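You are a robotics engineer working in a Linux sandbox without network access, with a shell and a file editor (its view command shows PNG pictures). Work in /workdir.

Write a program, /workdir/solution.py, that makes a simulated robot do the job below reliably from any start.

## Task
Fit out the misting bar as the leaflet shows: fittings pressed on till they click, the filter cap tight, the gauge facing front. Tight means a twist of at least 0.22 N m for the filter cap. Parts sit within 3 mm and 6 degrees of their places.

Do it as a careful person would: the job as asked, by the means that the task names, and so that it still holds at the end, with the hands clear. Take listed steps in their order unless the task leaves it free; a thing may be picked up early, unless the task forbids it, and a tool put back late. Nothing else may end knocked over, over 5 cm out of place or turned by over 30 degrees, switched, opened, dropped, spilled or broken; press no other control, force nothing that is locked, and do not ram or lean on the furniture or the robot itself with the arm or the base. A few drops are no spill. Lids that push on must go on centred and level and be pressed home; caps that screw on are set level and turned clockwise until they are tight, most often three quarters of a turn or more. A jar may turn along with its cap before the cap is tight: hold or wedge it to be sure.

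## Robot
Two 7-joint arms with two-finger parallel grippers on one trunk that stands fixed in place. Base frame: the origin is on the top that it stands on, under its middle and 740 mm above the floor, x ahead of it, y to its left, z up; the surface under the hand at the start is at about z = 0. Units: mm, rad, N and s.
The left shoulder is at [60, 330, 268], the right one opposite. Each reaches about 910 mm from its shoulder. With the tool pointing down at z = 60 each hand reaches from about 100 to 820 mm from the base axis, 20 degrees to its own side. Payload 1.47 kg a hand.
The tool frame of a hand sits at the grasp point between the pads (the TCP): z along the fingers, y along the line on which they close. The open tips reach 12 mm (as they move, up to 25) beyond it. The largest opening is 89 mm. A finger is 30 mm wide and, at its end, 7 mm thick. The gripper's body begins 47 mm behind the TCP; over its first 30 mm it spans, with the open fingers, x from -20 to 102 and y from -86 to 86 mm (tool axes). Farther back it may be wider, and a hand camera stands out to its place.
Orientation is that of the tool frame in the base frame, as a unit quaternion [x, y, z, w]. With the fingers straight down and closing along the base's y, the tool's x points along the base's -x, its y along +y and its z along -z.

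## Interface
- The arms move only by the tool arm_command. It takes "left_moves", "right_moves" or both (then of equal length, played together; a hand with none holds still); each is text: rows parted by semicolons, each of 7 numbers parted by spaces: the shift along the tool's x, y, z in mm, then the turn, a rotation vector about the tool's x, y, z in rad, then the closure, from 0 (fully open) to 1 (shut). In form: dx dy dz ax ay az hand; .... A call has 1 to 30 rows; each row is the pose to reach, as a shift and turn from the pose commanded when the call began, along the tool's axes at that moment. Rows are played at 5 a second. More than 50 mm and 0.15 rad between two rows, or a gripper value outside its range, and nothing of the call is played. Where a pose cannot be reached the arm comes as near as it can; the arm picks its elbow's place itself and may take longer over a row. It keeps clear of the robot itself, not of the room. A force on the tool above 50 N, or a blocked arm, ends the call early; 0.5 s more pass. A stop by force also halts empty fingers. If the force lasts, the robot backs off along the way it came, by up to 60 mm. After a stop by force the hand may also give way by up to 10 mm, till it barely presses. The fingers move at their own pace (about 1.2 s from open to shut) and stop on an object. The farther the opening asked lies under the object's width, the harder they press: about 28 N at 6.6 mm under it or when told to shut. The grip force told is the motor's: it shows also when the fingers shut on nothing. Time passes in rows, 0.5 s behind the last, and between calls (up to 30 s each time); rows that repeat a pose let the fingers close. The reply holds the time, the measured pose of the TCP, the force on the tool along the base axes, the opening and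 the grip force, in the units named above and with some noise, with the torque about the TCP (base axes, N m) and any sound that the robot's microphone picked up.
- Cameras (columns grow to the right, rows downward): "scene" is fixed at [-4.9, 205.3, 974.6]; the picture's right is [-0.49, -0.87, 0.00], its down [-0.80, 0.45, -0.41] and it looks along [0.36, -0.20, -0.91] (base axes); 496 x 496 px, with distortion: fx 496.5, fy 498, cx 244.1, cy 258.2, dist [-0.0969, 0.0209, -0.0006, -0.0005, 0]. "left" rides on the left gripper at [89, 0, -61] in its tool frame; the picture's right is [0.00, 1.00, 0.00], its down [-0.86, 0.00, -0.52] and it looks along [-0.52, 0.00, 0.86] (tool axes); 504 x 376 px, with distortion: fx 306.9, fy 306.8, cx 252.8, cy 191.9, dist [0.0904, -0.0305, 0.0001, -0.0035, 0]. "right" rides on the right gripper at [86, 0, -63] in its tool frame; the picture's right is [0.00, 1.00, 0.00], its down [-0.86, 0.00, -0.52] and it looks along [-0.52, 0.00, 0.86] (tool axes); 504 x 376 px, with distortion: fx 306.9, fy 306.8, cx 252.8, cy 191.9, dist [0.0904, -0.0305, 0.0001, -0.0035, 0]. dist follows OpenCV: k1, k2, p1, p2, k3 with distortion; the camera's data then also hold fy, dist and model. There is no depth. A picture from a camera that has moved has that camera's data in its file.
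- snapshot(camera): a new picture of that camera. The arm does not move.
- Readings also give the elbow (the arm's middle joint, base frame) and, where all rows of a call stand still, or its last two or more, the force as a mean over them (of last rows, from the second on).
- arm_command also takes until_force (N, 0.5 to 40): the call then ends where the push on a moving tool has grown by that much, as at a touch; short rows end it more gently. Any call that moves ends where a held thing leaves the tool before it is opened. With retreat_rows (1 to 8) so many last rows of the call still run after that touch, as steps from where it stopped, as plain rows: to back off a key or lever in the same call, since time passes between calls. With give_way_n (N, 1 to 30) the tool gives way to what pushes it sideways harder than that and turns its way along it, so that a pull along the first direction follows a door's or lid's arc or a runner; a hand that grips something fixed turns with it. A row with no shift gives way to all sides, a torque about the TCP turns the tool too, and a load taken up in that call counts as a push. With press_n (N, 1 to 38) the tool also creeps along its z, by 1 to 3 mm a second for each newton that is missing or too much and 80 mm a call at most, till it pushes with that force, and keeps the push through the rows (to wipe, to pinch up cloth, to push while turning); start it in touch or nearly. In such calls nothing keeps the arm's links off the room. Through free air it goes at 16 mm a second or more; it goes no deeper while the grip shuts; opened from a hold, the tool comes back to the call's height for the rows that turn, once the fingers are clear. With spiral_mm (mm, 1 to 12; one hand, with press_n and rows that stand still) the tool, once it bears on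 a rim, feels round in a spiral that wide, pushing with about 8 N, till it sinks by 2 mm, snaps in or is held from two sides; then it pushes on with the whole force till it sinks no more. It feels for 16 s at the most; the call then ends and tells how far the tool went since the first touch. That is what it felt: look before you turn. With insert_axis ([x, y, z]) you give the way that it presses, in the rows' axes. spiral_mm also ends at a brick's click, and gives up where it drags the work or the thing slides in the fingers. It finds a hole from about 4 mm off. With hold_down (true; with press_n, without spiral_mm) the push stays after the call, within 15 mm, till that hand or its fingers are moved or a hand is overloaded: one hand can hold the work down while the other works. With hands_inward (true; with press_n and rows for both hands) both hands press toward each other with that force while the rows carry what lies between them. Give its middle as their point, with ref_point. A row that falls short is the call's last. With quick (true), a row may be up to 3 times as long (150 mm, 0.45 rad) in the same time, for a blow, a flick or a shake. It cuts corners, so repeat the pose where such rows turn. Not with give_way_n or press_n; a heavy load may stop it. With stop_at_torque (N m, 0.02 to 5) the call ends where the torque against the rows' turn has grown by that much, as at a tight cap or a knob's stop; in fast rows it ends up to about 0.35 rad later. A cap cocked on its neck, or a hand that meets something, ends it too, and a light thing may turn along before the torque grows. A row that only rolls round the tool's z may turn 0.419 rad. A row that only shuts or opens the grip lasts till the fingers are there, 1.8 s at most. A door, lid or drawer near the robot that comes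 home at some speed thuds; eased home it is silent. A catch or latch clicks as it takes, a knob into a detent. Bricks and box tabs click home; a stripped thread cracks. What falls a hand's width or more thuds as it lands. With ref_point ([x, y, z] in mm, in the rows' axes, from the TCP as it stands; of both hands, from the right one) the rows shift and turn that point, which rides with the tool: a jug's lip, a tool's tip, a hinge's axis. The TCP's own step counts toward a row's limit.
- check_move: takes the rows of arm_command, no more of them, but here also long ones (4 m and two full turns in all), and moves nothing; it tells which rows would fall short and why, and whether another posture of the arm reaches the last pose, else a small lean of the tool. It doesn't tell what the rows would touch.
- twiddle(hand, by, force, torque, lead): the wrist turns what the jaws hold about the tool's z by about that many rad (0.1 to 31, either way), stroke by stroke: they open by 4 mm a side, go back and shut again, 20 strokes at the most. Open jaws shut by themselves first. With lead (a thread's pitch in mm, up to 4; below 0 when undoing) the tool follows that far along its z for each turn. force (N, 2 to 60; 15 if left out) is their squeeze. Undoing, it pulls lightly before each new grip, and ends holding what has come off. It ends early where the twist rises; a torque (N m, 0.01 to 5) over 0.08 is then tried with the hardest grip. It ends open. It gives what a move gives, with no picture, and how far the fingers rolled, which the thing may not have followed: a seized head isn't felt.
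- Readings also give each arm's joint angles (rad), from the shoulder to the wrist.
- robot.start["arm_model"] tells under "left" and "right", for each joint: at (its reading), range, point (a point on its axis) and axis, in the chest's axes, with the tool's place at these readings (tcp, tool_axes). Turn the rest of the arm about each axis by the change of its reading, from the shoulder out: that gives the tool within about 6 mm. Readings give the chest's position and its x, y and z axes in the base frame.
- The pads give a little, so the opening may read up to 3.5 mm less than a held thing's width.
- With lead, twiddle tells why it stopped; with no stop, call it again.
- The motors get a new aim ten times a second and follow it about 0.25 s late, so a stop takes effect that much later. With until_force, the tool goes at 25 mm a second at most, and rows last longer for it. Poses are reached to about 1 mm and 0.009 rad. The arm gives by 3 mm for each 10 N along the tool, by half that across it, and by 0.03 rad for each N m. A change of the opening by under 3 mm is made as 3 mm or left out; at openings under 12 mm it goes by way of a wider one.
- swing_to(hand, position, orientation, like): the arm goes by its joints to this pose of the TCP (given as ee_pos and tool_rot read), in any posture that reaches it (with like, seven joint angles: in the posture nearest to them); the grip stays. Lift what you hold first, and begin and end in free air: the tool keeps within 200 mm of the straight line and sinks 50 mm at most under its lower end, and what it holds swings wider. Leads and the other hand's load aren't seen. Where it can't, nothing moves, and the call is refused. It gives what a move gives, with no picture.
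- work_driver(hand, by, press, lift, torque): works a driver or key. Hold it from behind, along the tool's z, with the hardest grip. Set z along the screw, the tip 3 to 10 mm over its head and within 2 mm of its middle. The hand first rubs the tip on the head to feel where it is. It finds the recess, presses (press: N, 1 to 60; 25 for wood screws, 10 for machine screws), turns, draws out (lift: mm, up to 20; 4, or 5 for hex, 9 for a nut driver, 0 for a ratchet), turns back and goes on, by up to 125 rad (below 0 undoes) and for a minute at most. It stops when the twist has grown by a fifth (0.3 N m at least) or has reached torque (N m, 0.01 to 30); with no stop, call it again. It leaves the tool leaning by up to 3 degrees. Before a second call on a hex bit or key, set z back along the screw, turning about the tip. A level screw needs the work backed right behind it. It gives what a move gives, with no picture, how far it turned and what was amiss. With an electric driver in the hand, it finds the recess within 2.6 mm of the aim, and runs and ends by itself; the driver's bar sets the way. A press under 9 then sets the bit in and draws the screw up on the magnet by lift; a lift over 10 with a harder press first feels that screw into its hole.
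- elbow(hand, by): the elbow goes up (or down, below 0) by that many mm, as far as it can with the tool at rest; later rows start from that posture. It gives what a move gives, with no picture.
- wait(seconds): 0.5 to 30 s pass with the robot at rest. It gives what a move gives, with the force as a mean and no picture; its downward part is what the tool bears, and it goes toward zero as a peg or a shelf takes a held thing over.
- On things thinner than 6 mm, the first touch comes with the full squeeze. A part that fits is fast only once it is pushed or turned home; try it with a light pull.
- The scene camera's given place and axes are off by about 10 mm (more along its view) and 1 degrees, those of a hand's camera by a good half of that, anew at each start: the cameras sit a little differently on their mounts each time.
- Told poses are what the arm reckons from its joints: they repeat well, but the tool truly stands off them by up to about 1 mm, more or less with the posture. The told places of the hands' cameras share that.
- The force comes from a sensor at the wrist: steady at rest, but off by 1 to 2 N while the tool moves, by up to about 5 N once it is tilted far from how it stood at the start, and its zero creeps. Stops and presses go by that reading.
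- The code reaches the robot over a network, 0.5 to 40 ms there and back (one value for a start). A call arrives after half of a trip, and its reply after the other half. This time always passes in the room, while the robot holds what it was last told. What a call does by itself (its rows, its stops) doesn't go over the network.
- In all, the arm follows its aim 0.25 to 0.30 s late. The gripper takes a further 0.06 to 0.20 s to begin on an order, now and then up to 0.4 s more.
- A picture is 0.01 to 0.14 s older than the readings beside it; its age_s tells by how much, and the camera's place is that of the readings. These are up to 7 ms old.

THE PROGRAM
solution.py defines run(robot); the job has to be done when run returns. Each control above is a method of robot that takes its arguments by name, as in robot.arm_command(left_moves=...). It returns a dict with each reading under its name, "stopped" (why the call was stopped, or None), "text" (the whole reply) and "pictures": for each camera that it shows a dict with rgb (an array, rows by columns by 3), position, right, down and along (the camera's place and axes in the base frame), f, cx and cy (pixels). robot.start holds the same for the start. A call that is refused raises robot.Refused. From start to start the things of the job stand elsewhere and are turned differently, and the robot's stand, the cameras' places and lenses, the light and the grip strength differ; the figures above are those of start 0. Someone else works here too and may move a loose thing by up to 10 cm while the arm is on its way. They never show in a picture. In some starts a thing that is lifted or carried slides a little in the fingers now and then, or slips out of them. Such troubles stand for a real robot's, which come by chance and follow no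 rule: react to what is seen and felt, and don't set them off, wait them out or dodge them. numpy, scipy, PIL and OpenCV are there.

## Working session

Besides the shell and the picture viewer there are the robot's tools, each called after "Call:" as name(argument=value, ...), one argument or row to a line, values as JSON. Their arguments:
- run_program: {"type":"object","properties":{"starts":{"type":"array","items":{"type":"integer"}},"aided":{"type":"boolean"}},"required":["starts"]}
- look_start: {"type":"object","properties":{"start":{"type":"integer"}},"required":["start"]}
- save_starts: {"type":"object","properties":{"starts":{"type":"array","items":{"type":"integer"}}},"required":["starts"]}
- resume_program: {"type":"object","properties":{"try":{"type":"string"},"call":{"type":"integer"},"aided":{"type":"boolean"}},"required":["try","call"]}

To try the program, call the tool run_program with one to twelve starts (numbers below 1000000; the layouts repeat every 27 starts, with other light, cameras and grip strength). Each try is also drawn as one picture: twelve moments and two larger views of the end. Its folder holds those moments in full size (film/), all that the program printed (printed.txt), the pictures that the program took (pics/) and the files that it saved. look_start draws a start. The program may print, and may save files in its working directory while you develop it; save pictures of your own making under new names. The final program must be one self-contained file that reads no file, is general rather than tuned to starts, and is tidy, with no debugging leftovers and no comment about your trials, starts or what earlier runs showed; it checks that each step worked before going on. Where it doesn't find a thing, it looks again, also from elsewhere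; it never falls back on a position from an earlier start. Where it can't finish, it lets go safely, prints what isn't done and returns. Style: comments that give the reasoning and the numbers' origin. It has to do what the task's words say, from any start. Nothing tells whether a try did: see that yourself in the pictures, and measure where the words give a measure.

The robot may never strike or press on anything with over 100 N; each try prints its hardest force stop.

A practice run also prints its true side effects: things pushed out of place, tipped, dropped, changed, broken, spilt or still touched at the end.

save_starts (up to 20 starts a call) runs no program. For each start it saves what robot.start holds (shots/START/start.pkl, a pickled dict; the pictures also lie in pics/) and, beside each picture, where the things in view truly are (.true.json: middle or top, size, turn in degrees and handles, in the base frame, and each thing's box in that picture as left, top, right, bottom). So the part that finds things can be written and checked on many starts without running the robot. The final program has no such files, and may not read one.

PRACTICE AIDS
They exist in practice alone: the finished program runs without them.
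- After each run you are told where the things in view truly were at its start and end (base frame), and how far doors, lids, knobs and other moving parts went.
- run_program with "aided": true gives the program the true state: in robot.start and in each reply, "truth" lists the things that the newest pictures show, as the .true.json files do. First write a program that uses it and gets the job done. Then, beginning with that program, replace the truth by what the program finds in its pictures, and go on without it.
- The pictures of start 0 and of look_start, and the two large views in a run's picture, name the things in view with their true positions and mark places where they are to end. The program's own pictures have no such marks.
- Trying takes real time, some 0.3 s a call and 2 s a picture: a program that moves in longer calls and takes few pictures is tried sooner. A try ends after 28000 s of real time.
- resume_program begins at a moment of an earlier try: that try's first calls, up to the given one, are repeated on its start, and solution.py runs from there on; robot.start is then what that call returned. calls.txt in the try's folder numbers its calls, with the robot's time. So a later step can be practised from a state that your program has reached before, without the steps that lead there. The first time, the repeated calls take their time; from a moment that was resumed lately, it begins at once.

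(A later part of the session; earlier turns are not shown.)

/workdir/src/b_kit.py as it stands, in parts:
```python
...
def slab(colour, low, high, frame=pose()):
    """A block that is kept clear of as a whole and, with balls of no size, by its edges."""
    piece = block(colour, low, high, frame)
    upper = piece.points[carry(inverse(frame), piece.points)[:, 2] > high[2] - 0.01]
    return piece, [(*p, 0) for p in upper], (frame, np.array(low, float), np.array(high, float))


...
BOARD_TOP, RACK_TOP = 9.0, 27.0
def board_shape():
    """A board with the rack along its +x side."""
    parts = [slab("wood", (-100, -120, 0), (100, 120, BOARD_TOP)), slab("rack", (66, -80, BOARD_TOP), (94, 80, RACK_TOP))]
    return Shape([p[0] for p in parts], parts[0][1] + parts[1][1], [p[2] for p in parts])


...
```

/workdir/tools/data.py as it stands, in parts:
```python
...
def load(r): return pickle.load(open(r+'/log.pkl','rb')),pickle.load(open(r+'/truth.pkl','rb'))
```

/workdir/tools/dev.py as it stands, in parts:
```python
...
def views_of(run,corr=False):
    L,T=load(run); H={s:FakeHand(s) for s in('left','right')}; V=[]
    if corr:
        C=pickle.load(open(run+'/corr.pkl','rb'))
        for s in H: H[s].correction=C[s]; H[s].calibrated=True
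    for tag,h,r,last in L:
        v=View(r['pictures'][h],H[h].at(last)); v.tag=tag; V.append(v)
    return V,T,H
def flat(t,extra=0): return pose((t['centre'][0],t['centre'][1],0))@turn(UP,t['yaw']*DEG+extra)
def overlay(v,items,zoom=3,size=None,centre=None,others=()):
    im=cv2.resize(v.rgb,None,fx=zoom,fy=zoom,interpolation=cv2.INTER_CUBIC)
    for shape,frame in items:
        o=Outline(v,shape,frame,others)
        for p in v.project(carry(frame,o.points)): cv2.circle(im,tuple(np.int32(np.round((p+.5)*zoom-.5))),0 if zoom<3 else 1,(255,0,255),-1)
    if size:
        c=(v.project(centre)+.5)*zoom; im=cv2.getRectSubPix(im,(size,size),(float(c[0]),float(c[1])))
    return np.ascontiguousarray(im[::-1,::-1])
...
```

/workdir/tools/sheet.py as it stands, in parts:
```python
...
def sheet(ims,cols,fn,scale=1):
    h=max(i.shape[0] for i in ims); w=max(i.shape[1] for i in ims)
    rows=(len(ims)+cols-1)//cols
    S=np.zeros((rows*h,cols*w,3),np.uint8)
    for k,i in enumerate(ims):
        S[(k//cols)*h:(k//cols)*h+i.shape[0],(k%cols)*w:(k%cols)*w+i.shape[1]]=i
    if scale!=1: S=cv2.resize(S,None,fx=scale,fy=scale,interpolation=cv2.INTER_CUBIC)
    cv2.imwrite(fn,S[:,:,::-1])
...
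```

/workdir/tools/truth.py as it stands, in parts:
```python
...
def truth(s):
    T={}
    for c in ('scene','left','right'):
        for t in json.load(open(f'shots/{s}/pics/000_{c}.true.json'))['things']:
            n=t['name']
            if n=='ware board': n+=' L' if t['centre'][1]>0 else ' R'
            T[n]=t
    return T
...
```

```bash
cd /workdir; cat src/d_space.py src/e_hand.py
```

```text
# --------------------------------------------------------------------------------------
# Keeping clear. A light thing is pushed away without any force stop, so every pose and
# path is checked against a model of the hand and of everything that was seen.
# --------------------------------------------------------------------------------------

WIDEST = 88.8
PAD_HALF, PAD_LENGTH = 15.0, 37.0


def tip_reach(gap):
    """How far the fingertips stand beyond the TCP: they swing on an arc (found by touch)."""
    return np.interp(gap, [0, 20, 40, 60, WIDEST], [25.2, 26.1, 25.2, 22.1, 13.1])


def finger_boxes(gap):
    """Pad, its backing and the knuckle of both fingers, as (low, high) in the tool frame."""
    tip, y = tip_reach(gap), gap / 2
    one = [((-15.5, y, tip - PAD_LENGTH), (15.5, y + 6.5, tip)),
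           ((-8.5, y, tip - 41), (8.5, y + 13, tip - 7)),
           ((-15, y + 1, tip - 53), (15, y + 32, tip - 39)),
           ((-16, y + 1, -72), (16, min(y + 51, 89), tip - 51))]
    other = [((lo[0], -hi[1], lo[2]), (hi[0], -lo[1], hi[2])) for lo, hi in one]
    return np.array(one + other, float)


# Palm, body, the block at its back, camera, camera stalk and wrist, each 3 mm over size.
BODY_BOXES = np.array([((-25, -55, -78), (34, 55, -42)), ((-40, -55, -153), (40, 55, -72)),
                       ((-61, -18, -121), (-30, 18, -75)), ((69, -16, -100), (113, 16, -59)),
                       ((33, -16, -128), (92, 16, -88)), ((-42, -53, -200), (42, 53, -150))], float)

# The arms' own columns and the pole between them, with the berth that the robot keeps.
ROBOT_BALLS = np.array(rod((60, 330, -20), (60, 330, 290), 78) + rod((60, -330, -20), (60, -330, 290), 78)
                       + rod((20, 0, 0), (20, 0, 90), 85) + rod((0, 0, 90), (-60, 0, 700), 60))


class Space:
    """The obstacles of the moment, in the base frame."""

    def __init__(self, things, balls=ROBOT_BALLS, floor=0.0):
        things = [t for t in things if t.pose is not None]
        self.floor = floor
        self.balls = np.vstack([np.reshape(balls, (-1, 4))] + [moved_balls(t.pose, t.shape.balls) for t in things])
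        self.slabs = [(inverse(t.pose @ frame), low, high) for t in things for frame, low, high in t.shape.slabs]

    def from_flats(self, points):
        """Distance from points to the table and the slabs."""
        room = points[..., 2] - self.floor
        for into, low, high in self.slabs:
            room = np.minimum(room, box_distance(carry(into, points), low, high))
        return room

    def round_balls(self, balls, ignore_robot=False):
        """The room left round each set of balls (sets, balls, 4)."""
        room = (self.from_flats(balls[..., :3]) - balls[..., 3]).min(-1)
        others = self.balls[len(ROBOT_BALLS):] if ignore_robot else self.balls
        if len(others):
            for k in range(balls.shape[1]):
                centres = balls[:, k, :3]
                square = dot(centres, centres)[:, None] - 2 * centres @ others[:, :3].T + dot(others[:, :3], others[:, :3])
                room = np.minimum(room, (np.sqrt(np.abs(square)) - others[:, 3]).min(-1) - balls[:, k, 3])
        return room

    def round_hand(self, tools, gap, enough=30.0):
        """The room left round the hand at each tool pose, counted up to `enough`."""
        boxes = np.vstack([finger_boxes(gap), BODY_BOXES])
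        corners = np.vstack([box_corners(*box) for box in boxes])
        room = np.minimum(self.from_flats(carry(tools, corners)).min(-1), enough)
        live = np.flatnonzero(room > -1)
        points = carry(inverse(tools[live]), self.balls[:, :3])
        near = box_distance(points, corners.min(0), corners.max(0)) - self.balls[:, 3] < enough
        tool, ball = np.nonzero(near)
        points = points[tool, ball]
        gaps = np.min([box_distance(points, *box) for box in boxes], 0) - self.balls[ball, 3]
        np.minimum.at(room, live[tool], gaps)
        return room


def moved_balls(frames, balls):
    centres = carry(frames, balls[:, :3])
    return np.concatenate([centres, np.broadcast_to(balls[:, 3:], centres.shape[:-1] + (1,))], -1)


class Chain:
    """An arm's kinematics, from the joint axes that the robot tells at the start."""

    def __init__(self, model, chest):
        self.at = np.array(model["at"])
        self.low, self.high = np.array(model["range"]).T
        self.points = carry(chest, model["point"] + [model["tcp"]])
        self.axes = unit(np.array(model["axis"]) @ chest[:3, :3].T)
        self.tool = chest[:3, :3] @ Rotation.from_matrix(np.transpose(model["tool_axes"])).as_matrix()
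        self.shoulder = self.points[0]
        self.crosses = np.array([np.cross(np.eye(3), axis) for axis in self.axes])

    def forward(self, joints):
        """Tool poses, and the points and axes of the joints, for a stack of postures."""
        change = (joints - self.at)[..., None, None]
        turns = np.eye(3) + np.sin(change) * self.crosses + (1 - np.cos(change)) * (self.crosses @ self.crosses)
        axes, place = np.eye(3), np.tile(self.shoulder, (len(joints), 1))
        places, lines = [], []
        for j in range(7):
            axes = axes @ turns[:, j]
            places.append(place)
            lines.append(axes @ self.axes[j])
            place = place + axes @ (self.points[j + 1] - self.points[j])
        return pose(place, axes @ self.tool), np.stack(places, 1), np.stack(lines, 1)

    def solve(self, tools, joints):
        """Damped Newton steps to the tool poses. The third joint keeps the elbow's swivel."""
        joints, error = joints.copy(), np.ones(len(joints))
        live = np.arange(len(joints))
        for _ in range(30):
            reached, places, lines = self.forward(joints[live])
            swing = Rotation.from_matrix(tools[live, :3, :3] @ np.swapaxes(reached[:, :3, :3], 1, 2)).as_rotvec()
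            miss = np.hstack([(tools[live, :3, 3] - reached[:, :3, 3]) / 300, swing])  # 300 mm count as 1 rad
            error[live] = np.abs(miss).max(1)
            rates = np.concatenate([np.cross(lines, reached[:, None, :3, 3] - places) / 300, lines], 2)
            rates[:, 2] = 0
            step = (rates @ np.linalg.solve(np.swapaxes(rates, 1, 2) @ rates + 1e-3 * np.eye(6), miss[..., None]))[..., 0]
            joints[live] += step / np.maximum(1, 2 * np.abs(step).max(1, keepdims=True))
            live = live[error[live] > 3e-4]
            if not len(live):
                break
        joints[:, ::2] = (joints[:, ::2] + np.pi) % (2 * np.pi) - np.pi
        return joints, error < 2e-3

    def strain(self, joints):
        """How awkward postures are: near a limit, folded, stretched or with a straight wrist."""
        spare = np.minimum(joints - self.low, self.high - joints)
        cost = (0.6 * np.abs(joints[:, 2]) + 5 * np.maximum(0.45 - spare, 0).sum(1)
                + 5 * np.maximum(0.6 - joints[:, 5], 0) + 3 * np.maximum(np.abs(joints[:, 3] - 1.85) - 0.85, 0))
        return np.where((spare.min(1) < 0.12) | (joints[:, 5] < 0.3) | (joints[:, 3] < 0.65), np.inf, cost)

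    def link_balls(self, joints):
        """Balls round the elbow, the forearm and the wrist."""
        tools, places, _ = self.forward(joints)
        elbow, wrist, flange = places[:, 3], places[:, 5], places[:, 6]
        centres = [elbow + (wrist - elbow) * share for share in np.linspace(0, 1, 6)]
        centres += [flange, carry(tools, (0, 0, -200)), carry(tools, (0, 0, -250))]
        radii = np.broadcast_to([[75.], [70], [65], [65], [65], [65], [48], [48], [58]], (len(joints), 9, 1))
        return np.concatenate([np.stack(centres, 1), radii], 2)

    def postures(self, tools, space, rise=0.0):
        """For each tool pose the easiest posture, at the top of a straight rise, and its strain."""
        swivels = np.array([0, -0.5, 0.5, -1.0, 1.0])
        index, swivel = grid(np.arange(len(tools)), swivels)
        wrists = carry(tools, (0, 0, -247))[index] - self.shoulder
        joints = np.zeros((len(index), 7))
        joints[:, 0] = self.axes[0, 2] * heading(wrists) - 0.6 * swivel
        joints[:, 2], joints[:, 3], joints[:, 5] = swivel, 1.9, 1.3
        joints[:, 6] = step_of(inverse(self.forward(joints)[0]) @ tools[index])[:, 5] * self.roll_sense()
        cost = np.zeros(len(index))
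        for height in sorted({0.0, rise}):
            live = np.flatnonzero(np.isfinite(cost))
            if not len(live):
                break
            solved, reached = self.solve(raised(tools[index[live]], height), joints[live])
            room = space.round_balls(self.link_balls(solved))
            jumped = (np.abs(solved - joints[live]).max(1) > 1.2) & (height > 0)
            strain = self.strain(solved) + np.maximum(25 - room, 0) / 20
            cost[live] = np.where(reached & (room > 3) & ~jumped, np.maximum(cost[live], strain), np.inf)
            joints[live] = solved
        best = cost.reshape(-1, len(swivels)).argmin(1) + np.arange(len(tools)) * len(swivels)
        return joints[best], cost[best]

    def roll_sense(self):
        return np.sign(self.axes[6] @ self.tool[:, 2])


# --------------------------------------------------------------------------------------
# Moving a hand.
# --------------------------------------------------------------------------------------


def told_camera(picture):
    axes = np.column_stack([picture["right"], picture["down"], picture["along"]])
    return pose(picture["position"], Rotation.from_matrix(axes).as_matrix())


class Hand:
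    """One arm with its gripper and camera. `link.reply` holds the newest readings."""

    def __init__(self, side, link):
        self.side, self.link, self.robot = side, link, link.robot
        start = link.reply
        chest = pose(start["chest position"], np.transpose(start["chest axes"]))
        self.chain = Chain(link.robot.start["arm_model"][side], chest)
        self.outward = np.sign(self.chain.shoulder[1])
        self.opening = WIDEST  # the opening that was last asked for
        self.load = np.zeros((0, 4))  # balls round what it holds, in the tool frame
        self.mount = inverse(self.pose) @ told_camera(start["pictures"][side])
        self.correction = pose()  # from the camera's told place to its true one
        self.calibrated = False

    def reading(self, name):
        return np.array(self.link.reply[f"{self.side}_{name}"], float)

    @property
    def pose(self):
        return pose(self.reading("ee_pos"), Rotation.from_quat(self.reading("tool_rot")).as_matrix())

    @property
    def joints(self):
        return self.reading("joint angles")

    @property
    def gap(self):
        return float(self.reading("finger_gap"))

    def play(self, steps, **options):
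        """Plays rows of shifts and turns along the tool's axes; returns why they stopped."""
        closure = np.clip(1 - self.opening / WIDEST, 0, 1)
        rows = ";".join(" ".join(f"{v:.4f}" for v in (*step, closure)) for step in steps)
        return self.link.call("arm_command", **{f"{self.side}_moves": rows}, **options)["stopped"]

    def rows_to(self, target, stride):
        step = step_of(inverse(self.pose) @ target)
        count = int(np.clip(np.ceil(max(length(step[:3]) / stride, length(step[3:]) / 0.12)), 1, 30))
        return np.outer(np.arange(1, count + 1) / count, step)

    def glide(self, target, stride=40.0):
        """A straight move through free air. Rows count from the commanded pose, so taking
        the step from the measured one also takes out the arm's standing error."""
        stopped = self.play(self.rows_to(target, stride))
        if stopped or length(self.pose[:3, 3] - target[:3, 3]) > 5:
            raise Setback(f"the {self.side} hand did not get there: {stopped or 'out of reach'}")

    def feel(self, target, force, stride=3.0):
        """A slow straight move that ends at a touch; returns whether there was one."""
        return bool(self.play(self.rows_to(target, stride), until_force=force))

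    def shift(self, by, rows=1, **options):
        """A step along the base axes from the commanded pose, for use under load."""
        step = np.r_[self.pose[:3, :3].T @ by, 0, 0, 0]
        return self.play(np.outer(np.arange(1, rows + 1) / rows, step), **options)

    def grip(self, opening):
        if abs(opening - self.opening) > 0.5:
            self.opening = opening
            self.play(np.zeros((1, 6)))

    def room_along(self, start, stop, space):
        """The least room on the way between two postures, or none if the robot would not
        take that way: it keeps within 200 mm of the straight line and sinks 50 mm at most."""
        joints = np.linspace(start, stop, 3 + int(np.abs(stop - start).max() / 0.1))
        tools = self.chain.forward(joints)[0]
        places = tools[:, :3, 3]
        line = places[-1] - places[0]
        share = np.clip((places - places[0]) @ line / max(line @ line, 1e-6), 0, 1)
        if (length(places - places[0] - np.outer(share, line)).max() > 170
                or places[:, 2].min() < min(places[0, 2], places[-1, 2]) - 40):
            return -np.inf
        room = np.minimum(space.round_hand(tools, self.gap), space.round_balls(self.chain.link_balls(joints)))
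        if len(self.load):
            room = np.minimum(room, space.round_balls(moved_balls(tools, self.load)))
        # The ends are what they are; on the way no less room than there is accepted.
        return room.min() - min(20, room[0] - 2, room[-1] - 2)

    def tucked(self, joints):
        """A high, elbow-up posture, fingers down, that faces the same way as the one given."""
        wrist = self.chain.forward(joints[None])[1][0, 5] - self.chain.shoulder
        return np.array([self.chain.axes[0, 2] * heading(wrist), -0.3, 0, 1.8, 0, np.pi - 1.5, joints[6]])

    def travel(self, goal, space):
        """Swings to a posture, straight if there is room, else by way of higher ones."""
        start = self.joints
        if np.abs(goal - start).max() < 0.01:
            return
        ends = self.tucked(start), self.tucked(goal)
        between = (ends[0] + ends[1]) / 2
        ways = [[], [(between + (start + goal) / 2) / 2], [between], [ends[0]], [ends[1]], ends, [ends[0], between, ends[1]]]
        for way in ways:
            stops = [self.joints, *way, goal]
            if all(self.room_along(a, b, space) >= 0 for a, b in zip(stops, stops[1:])):
                try:
                    for joints in stops[1:]:
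                        self.swing(joints)
                    return
                except self.robot.Refused:
                    continue
        raise Setback(f"no free way for the {self.side} hand")

    def swing(self, joints):
        tool = self.chain.forward(joints[None])[0][0]
        reply = self.link.call("swing_to", hand=self.side, position=tool[:3, 3].tolist(), like=joints.tolist(),
                               orientation=Rotation.from_matrix(tool[:3, :3]).as_quat().tolist())
        if reply["stopped"]:
            raise Setback(f"the {self.side} hand's swing was stopped: {reply['stopped']}")

    def viewpoint(self, target, distance, space, taken=(), berth=20.0):
        """A posture from which the camera sees a point from a direction unlike those taken."""
        tools = leaning_tools(circle(12), [0, 17 * DEG, 34 * DEG], circle(6))
        # The target is put 9 degrees off the picture's middle, on the side away from the fingers.
        sights = (tools @ self.mount)[:, :3, :3] @ unit([0, -0.16, 1])
        eyes = target - sights * distance
        tools[:, :3, 3] = eyes - tools[:, :3, :3] @ self.mount[:3, 3]
        good = (space.round_hand(tools, self.opening) >= berth) & (sights[:, 2] < -0.6)
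        if len(self.load):
            good &= space.round_balls(moved_balls(tools, self.load)) >= berth
        tools, sights = tools[good], sights[good]
        if not len(tools):
            return None
        joints, cost = self.chain.postures(tools, space)
        cost += 0.25 * np.abs(joints - self.joints).max(1) + 1.5 * angle(sights, -UP) ** 2
        if len(taken):
            cost += 5 * np.maximum(0.7 - angle(sights[:, None], np.array(taken)).min(1), 0)
        return joints[cost.argmin()] if np.isfinite(cost.min()) else None

    def rest_posture(self):
        """Tucked up and turned out to its own side, clear of the other arm's work."""
        joints = self.tucked(self.joints)
        joints[0] = self.chain.axes[0, 2] * self.outward * 65 * DEG
        return joints


class Link:
    """Passes calls to the robot and keeps the newest readings and sounds."""

    def __init__(self, robot):
        self.robot, self.reply, self.sounds = robot, robot.start, []

    def call(self, name, **arguments):
        self.reply = getattr(self.robot, name)(**arguments)
        if self.reply.get("heard"):
            self.sounds.append(str(self.reply["heard"]))
        return self.reply
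```

```bash
cd /workdir; cat tools/dev.py tools/data.py tools/showlog.py tools/truth.py tools/sheet.py; cat exp/collect.py; ls runs; ls start0 start0/pics
```

```text
import sys,pickle,time,glob
sys.path.insert(0,'/workdir/tools')
from data import *
from sheet import sheet
import os
exec(''.join(open(f).read() for f in sorted(glob.glob('/workdir/src/[a-z]_*.py'))))
np.set_printoptions(precision=2,suppress=True,linewidth=190)
class FakeHand:
    def __init__(s,side): s.side=side; s.correction=pose(); s.calibrated=False
    def at(s,r): s.pose=pose(r[s.side+'_ee_pos'],Rotation.from_quat(r[s.side+'_tool_rot']).as_matrix()); s.gap=r[s.side+'_finger_gap']; return s
def views_of(run,corr=False):
    L,T=load(run); H={s:FakeHand(s) for s in('left','right')}; V=[]
    if corr:
        C=pickle.load(open(run+'/corr.pkl','rb'))
        for s in H: H[s].correction=C[s]; H[s].calibrated=True
    for tag,h,r,last in L:
        v=View(r['pictures'][h],H[h].at(last)); v.tag=tag; V.append(v)
    return V,T,H
def flat(t,extra=0): return pose((t['centre'][0],t['centre'][1],0))@turn(UP,t['yaw']*DEG+extra)
def overlay(v,items,zoom=3,size=None,centre=None,others=()):
    im=cv2.resize(v.rgb,None,fx=zoom,fy=zoom,interpolation=cv2.INTER_CUBIC)
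    for shape,frame in items:
        o=Outline(v,shape,frame,others)
        for p in v.project(carry(frame,o.points)): cv2.circle(im,tuple(np.int32(np.round((p+.5)*zoom-.5))),0 if zoom<3 else 1,(255,0,255),-1)
    if size:
        c=(v.project(centre)+.5)*zoom; im=cv2.getRectSubPix(im,(size,size),(float(c[0]),float(c[1])))
    return np.ascontiguousarray(im[::-1,::-1])
NAMES={'cap':'filter cap','tap':'tap grip','coupling':'hose coupling','gauge':'pressure gauge','screen':'filter screen','stopper':'end stopper','stand':'misting bar stand','leaflet':'leaflet'}
for c in('red','green','yellow'): NAMES[c+' riser']=c+' riser pipe'; NAMES[c+' nozzle']=c+' mist nozzle'
def err(th,T):
    if th.pose is None: return 'none'
    t=T[NAMES[th.name]] if th.name!='board' else min((T['ware board L'],T['ware board R']),key=lambda t:abs(t['centre'][1]-th.pose[1,3]))
    if th.flat:
        P=flat(t,0 if th.name=='stand' else np.pi/2)
        if th.name=='leaflet': P=P@pose((-96.5,0,0))
        s=step_of(inverse(P)@th.pose); return s[[0,1,5]]*[1,1,57.3]
    return np.r_[th.middle-t['centre'],angle(th.pose[:3,2],UP)/DEG-t['tilt']]
import glob,pickle,re
def runs(): return sorted(glob.glob('/workdir/runs/01[56]_start*'),key=lambda r:int(r.split('start')[1]))
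def load(r): return pickle.load(open(r+'/log.pkl','rb')),pickle.load(open(r+'/truth.pkl','rb'))
import sys,pickle,numpy as np,cv2,glob
sys.path.insert(0,'tools')
from sheet import sheet
L=pickle.load(open(glob.glob(f'runs/{sys.argv[1]}*/log.pkl')[0] if '_' not in sys.argv[1] else f'runs/{sys.argv[1]}/log.pkl','rb'))
cols=int(sys.argv[2]); scale=float(sys.argv[3]); idx=[int(a) for a in sys.argv[4:]] or range(len(L))
ims=[]
for i in idx:
    tag,h,r=L[i][:3]
    im=r['pictures'][h]['rgb'][::-1,::-1].copy()
    cv2.putText(im,f'{i} {tag}',(5,15),0,0.5,(255,0,255),1); ims.append(im)
sheet(ims,cols,'view/a.png',scale)
import json,glob
def truth(s):
    T={}
    for c in ('scene','left','right'):
        for t in json.load(open(f'shots/{s}/pics/000_{c}.true.json'))['things']:
            n=t['name']
            if n=='ware board': n+=' L' if t['centre'][1]>0 else ' R'
            T[n]=t
    return T
if __name__=='__main__':
    names=sorted({n for s in range(27) for n in truth(s)})
    for n in names:
        print('==',n)
        out=[]
        for s in list(range(29)):
            t=truth(s).get(n)
            if t: out.append(f"{s}:({t['centre'][0]:.0f},{t['centre'][1]:.0f},{t['centre'][2]:.0f}) y{t.get('yaw',0):.0f} t{t.get('tilt')}"+''.join(f' {k}={v}' for k,v in t.items() if k not in('name','centre','size','yaw','tilt','foot_top_z','box')))
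        print({tuple(truth(s)[n].get('size',[])) for s in range(27) if n in truth(s)})
        print('; '.join(out))
import sys,pickle,numpy as np,cv2
def sheet(ims,cols,fn,scale=1):
    h=max(i.shape[0] for i in ims); w=max(i.shape[1] for i in ims)
    rows=(len(ims)+cols-1)//cols
    S=np.zeros((rows*h,cols*w,3),np.uint8)
    for k,i in enumerate(ims):
        S[(k//cols)*h:(k//cols)*h+i.shape[0],(k%cols)*w:(k%cols)*w+i.shape[1]]=i
    if scale!=1: S=cv2.resize(S,None,fx=scale,fy=scale,interpolation=cv2.INTER_CUBIC)
    cv2.imwrite(fn,S[:,:,::-1])
if __name__=='__main__':
    cam=sys.argv[1]; ims=[]
    for s in sys.argv[3:]:
        im=pickle.load(open(f'shots/{s}/start.pkl','rb'))['pictures'][cam]['rgb'].copy()
        cv2.putText(im,s,(5,20),0,0.7,(255,255,0),2); ims.append(im)
    sheet(ims,3,sys.argv[2])
import pickle,traceback,time
def truth_all(T,reply):
    for t in reply.get('truth',[]):
        n=t['name']
        if n=='ware board': n+=' L' if t['centre'][1]>T.get('misting bar stand',{'centre':[0,0]})['centre'][1] else ' R'
        if n=='leaflet' and t['centre'][1]<-400: n='other'
        T[n]=t
def run(robot):
    link=Link(robot); hands={s:Hand(s,link) for s in ('left','right')}; log=[]; T={}
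    truth_all(T,robot.start)
    def snap(h,tag):
        r=robot.snapshot(camera=h.side); truth_all(T,r); log.append((tag,h.side,{'pictures':r['pictures']},{k:v for k,v in link.reply.items() if k not in('pictures','truth','arm_model')}))
        return told_camera(r['pictures'][h.side])
    def idle(o): return np.vstack([ROBOT_BALLS,o.chain.link_balls(o.joints[None])[0]])
    def world():
        th=[]
        for n,t in T.items():
            c=np.array(t['centre'],float); y=t.get('yaw',0)*DEG
            if n=='misting bar stand': a=Thing(n,stand_shape()); a.pose=pose((c[0],c[1],0))@turn(UP,y)
            elif n.startswith('ware'): a=Thing(n,board_shape()); a.pose=pose((c[0],c[1],0))@turn(UP,y+np.pi/2)
            elif n=='leaflet': a=Thing(n,leaflet_shape()); a.pose=pose((c[0],c[1],0))@turn(UP,y+np.pi/2)@pose((-96.5,0,0))
            else:
                a=Thing(n,Shape([drum('none',0,1,1)],rod((0,0,0),(0,0,t.get('foot_top_z',[0,60])[1]-10),40 if n!='tea towel' else 50))); a.pose=pose((c[0],c[1],0))
            th.append(a)
        return th
    def looks(h,o,target,dist,n,tag):
        taken=[]
        for k in range(n):
            sp=Space(world(),idle(o)); q=h.viewpoint(np.array(target,float),dist,sp,taken)
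            if q is None: print('no view',h.side,tag); return
            try: h.travel(q,sp)
            except Setback as e: print(e,tag); continue
            taken.append(unit(target-snap(h,tag)[:3,3]))
    try:
        for h in hands.values():
            p=h.pose; h.glide(raised(p,max(0,350-p[2,3])))
        for s,o in (('right','left'),('left','right')):
            h,o=hands[s],hands[o]
            if s=='right': o.travel(o.rest_posture(),Space([],idle(h),floor=270))
            sp=Space([],idle(o),floor=270)
            for y in (480,250,0):
                q=h.viewpoint(np.array([360,y*h.outward,0.]),480,sp)
                if q is None: print('no view',y); continue
                h.travel(q,sp); snap(h,'high')
            S=np.array(T['misting bar stand']['centre'],float)
            for d in (290,350,420):
                if h.viewpoint(S,d,Space(world(),idle(o))) is not None: break
            looks(h,o,S,d,5,'stand')
            B=np.array(T['ware board '+s[0].upper()]['centre'],float)
            looks(h,o,B,380,4,'board')
            for n,t in list(T.items()):
                c=np.array(t['centre'],float)
                if n in('other','misting bar stand','leaflet','tea towel') or n.startswith('ware') or 'riser' in n and 'red' not in n or (c[1]-S[1])*h.outward<0: continue
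                looks(h,o,c,230,1,n)
            h.travel(h.rest_posture(),Space(world(),idle(o)))
    except Exception: traceback.print_exc()
    pickle.dump(log,open('log.pkl','wb')); pickle.dump(T,open('truth.pkl','wb')); print(len(log),link.reply['t'])
002_start1
004_start0
005_start0
006_start0
007_start0
008_start0
009_start0
010_start0
011_start0
012_start0
013_start0
014_start1
014_start19
015_start1
015_start19
016_start10
016_start12
016_start13
016_start16
016_start20
016_start22
016_start24
016_start3
016_start6
016_start7
016_start8
016_start9
start0:
pics

start0/pics:
000_left.json
000_left.png
000_right.json
000_right.png
000_scene.json
000_scene.png
```

View /workdir/start0/pics/000_scene.png

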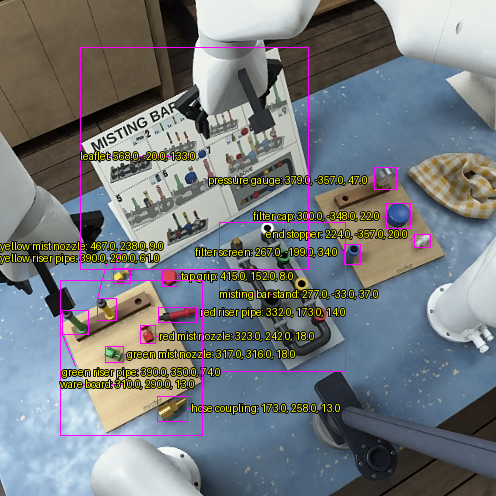

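```bash
cd /workdir; python3 -c "
import pickle
L=pickle.load(open('runs/016_start8/log.pkl','rb'))
print([(i,l[0],l[1][0]) for i,l in enumerate(L)])
T=pickle.load(open('runs/016_start8/truth.pkl','rb'))
for n,t in T.items(): print(n,{k:v for k,v in t.items() if k not in('name','box')})
"; python3 tools/showlog.py 016_start8 3 1 0 1 2 3 8 9 10 11 12
```

```text
[(0, 'high', 'r'), (1, 'high', 'r'), (2, 'high', 'r'), (3, 'stand', 'r'), (4, 'stand', 'r'), (5, 'stand', 'r'), (6, 'stand', 'r'), (7, 'stand', 'r'), (8, 'board', 'r'), (9, 'board', 'r'), (10, 'board', 'r'), (11, 'board', 'r'), (12, 'filter screen', 'r'), (13, 'filter cap', 'r'), (14, 'pressure gauge', 'r'), (15, 'end stopper', 'r'), (16, 'high', 'l'), (17, 'high', 'l'), (18, 'high', 'l'), (19, 'stand', 'l'), (20, 'stand', 'l'), (21, 'stand', 'l'), (22, 'stand', 'l'), (23, 'stand', 'l'), (24, 'board', 'l'), (25, 'board', 'l'), (26, 'board', 'l'), (27, 'board', 'l'), (28, 'red riser pipe', 'l'), (29, 'red mist nozzle', 'l'), (30, 'yellow mist nozzle', 'l'), (31, 'green mist nozzle', 'l'), (32, 'tap grip', 'l'), (33, 'hose coupling', 'l')]
misting bar stand {'centre': [233.0, 7.0, 37.0], 'size': [300.0, 130.0, 74.0], 'yaw': 169.0, 'tilt': 0, 'foot_top_z': [0.0, 74.0]}
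filter screen {'centre': [235.0, -199.0, 34.0], 'size': [24.0, 24.0, 50.0], 'yaw': -23.0, 'tilt': 0, 'foot_top_z': [9.0, 59.0]}
red riser pipe {'centre': [217.0, 326.0, 19.0], 'size': [21.0, 21.0, 76.0], 'yaw': -94.0, 'tilt': 93, 'foot_top_z': [4.0, 33.0]}
red mist nozzle {'centre': [187.0, 303.0, 14.0], 'size': [19.0, 19.0, 32.0], 'yaw': 92.0, 'tilt': 72, 'foot_top_z': [-3.0, 30.0]}
yellow riser pipe {'centre': [393.0, 300.0, 61.0], 'size': [21.0, 21.0, 101.0], 'yaw': -88.0, 'tilt': 0, 'foot_top_z': [11.0, 112.0]}
yellow mist nozzle {'centre': [286.0, 363.0, 18.0], 'size': [19.0, 19.0, 32.0], 'yaw': 171.0, 'tilt': 91, 'foot_top_z': [6.0, 30.0]}
green riser pipe {'centre': [391.0, 360.0, 74.0], 'size': [21.0, 21.0, 126.0], 'yaw': -88.0, 'tilt': 0, 'foot_top_z': [11.0, 137.0]}
green mist nozzle {'centre': [286.0, 320.0, 18.0], 'size': [19.0, 19.0, 32.0], 'yaw': 95.0, 'tilt': 90, 'foot_top_z': [6.0, 30.0]}
filter cap {'centre': [299.0, -308.0, 22.0], 'size': [49.0, 49.0, 26.0], 'yaw': -90.0, 'tilt': 0, 'foot_top_z': [9.0, 35.0]}
pressure gauge {'centre': [379.0, -308.0, 47.0], 'size': [42.0, 20.0, 72.0], 'yaw': -90.0, 'tilt': 0, 'foot_top_z': [11.0, 83.0]}
end stopper {'centre': [296.0, -195.0, 20.0], 'size': [21.0, 21.0, 37.0], 'yaw': -95.0, 'tilt': 99, 'foot_top_z': [4.0, 35.0]}
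tap grip {'centre': [228.0, 243.0, 17.0], 'size': [34.0, 34.0, 16.0], 'yaw': -133.0, 'tilt': 0, 'foot_top_z': [9.0, 25.0]}
hose coupling {'centre': [402.0, 177.0, 14.0], 'size': [27.0, 27.0, 54.0], 'yaw': 40.0, 'tilt': 90, 'foot_top_z': [0.0, 27.0]}
leaflet {'centre': [558.0, 1.0, 133.0], 'size': [420.0, 193.0, 265.0], 'yaw': -91.0, 'tilt': 0, 'foot_top_z': [0.0, 265.0]}
ware board L {'centre': [313.0, 297.0, 13.0], 'size': [200.0, 240.0, 26.0], 'yaw': -88.0, 'tilt': 0, 'foot_top_z': [0.0, 27.0]}
ware board R {'centre': [299.0, -263.0, 13.0], 'size': [200.0, 240.0, 26.0], 'yaw': -90.0, 'tilt': 0, 'foot_top_z': [0.0, 27.0]}
tea towel {'centre': [283.0, -554.0, 18.0], 'corners': [[205.0, -518.0, 8.0], [230.0, -646.0, 5.0], [366.0, -604.0, 3.0], [388.0, -442.0, 1.0]], 'top_z': 58.0, 'own_corners': [[276.0, -540.0, 1.0], [230.0, -646.0, 5.0], [239.0, -639.0, 14.0], [392.0, -478.0, 1.0]], 'lies_open': 0.3}
```

View /workdir/view/a.png

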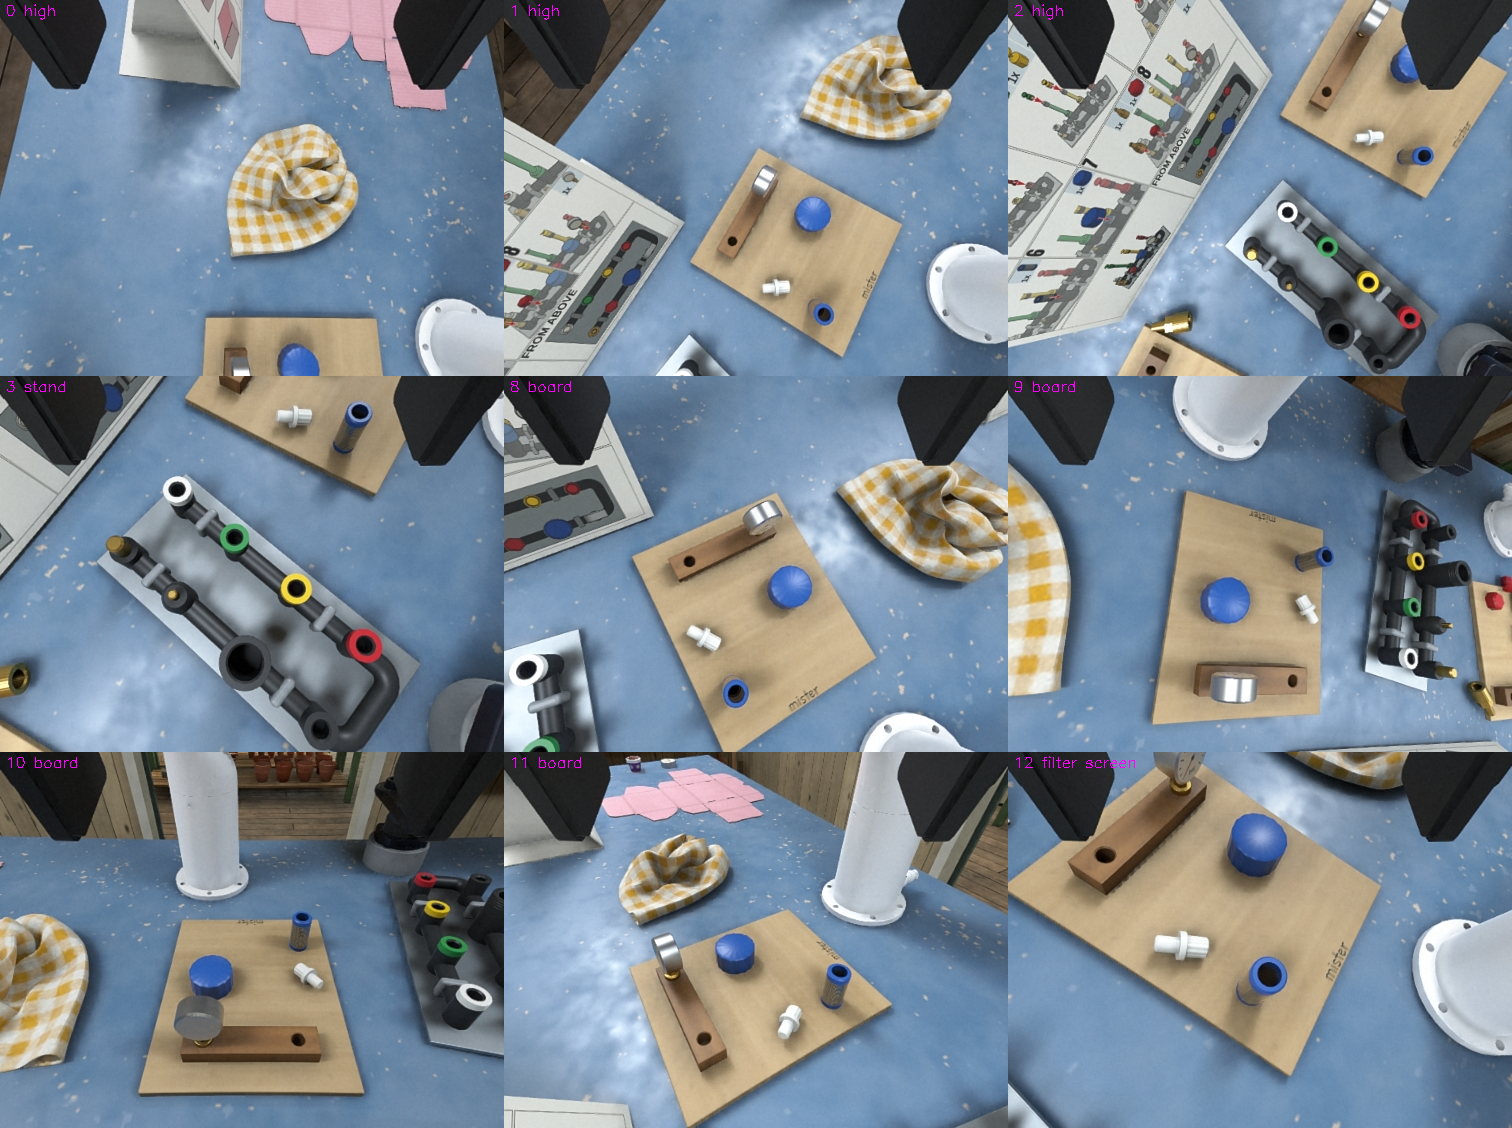

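```bash
cd /workdir; python3 - <<'E'
s=open('src/b_kit.py').read()
s=s.replace('''slab("wood", (-100, -120, 0), (100, 120, BOARD_TOP)), slab("rack", (66, -80, BOARD_TOP), (94, 80, RACK_TOP))''','''slab("wood", (-120, -100, 0), (120, 100, BOARD_TOP)), slab("rack", (66, -80, BOARD_TOP), (94, 80, RACK_TOP))''')
open('src/b_kit.py','w').write(s)
E
cat > /tmp/t1.py <<'E'
exec(open('/workdir/tools/dev.py').read())
V,T,H=views_of('/workdir/runs/016_start8',True)
b=board_shape()
ims=[]
for i in (8,10,12,24,25,26):
    v=V[i]; t=T['ware board '+v.hand.side[0].upper()]
    P=flat(t,np.pi/2)
    near=[w for w in V if w.hand is v.hand and w.tag=='board']
    P=fit(near,b,P,FLAT,(),(8,5,3))
    ims.append(overlay(v,[(b,P)],2))
sheet(ims,2,'/workdir/view/a.png',0.9)
E
python3 /tmp/t1.py
```

```text
(no output)
```

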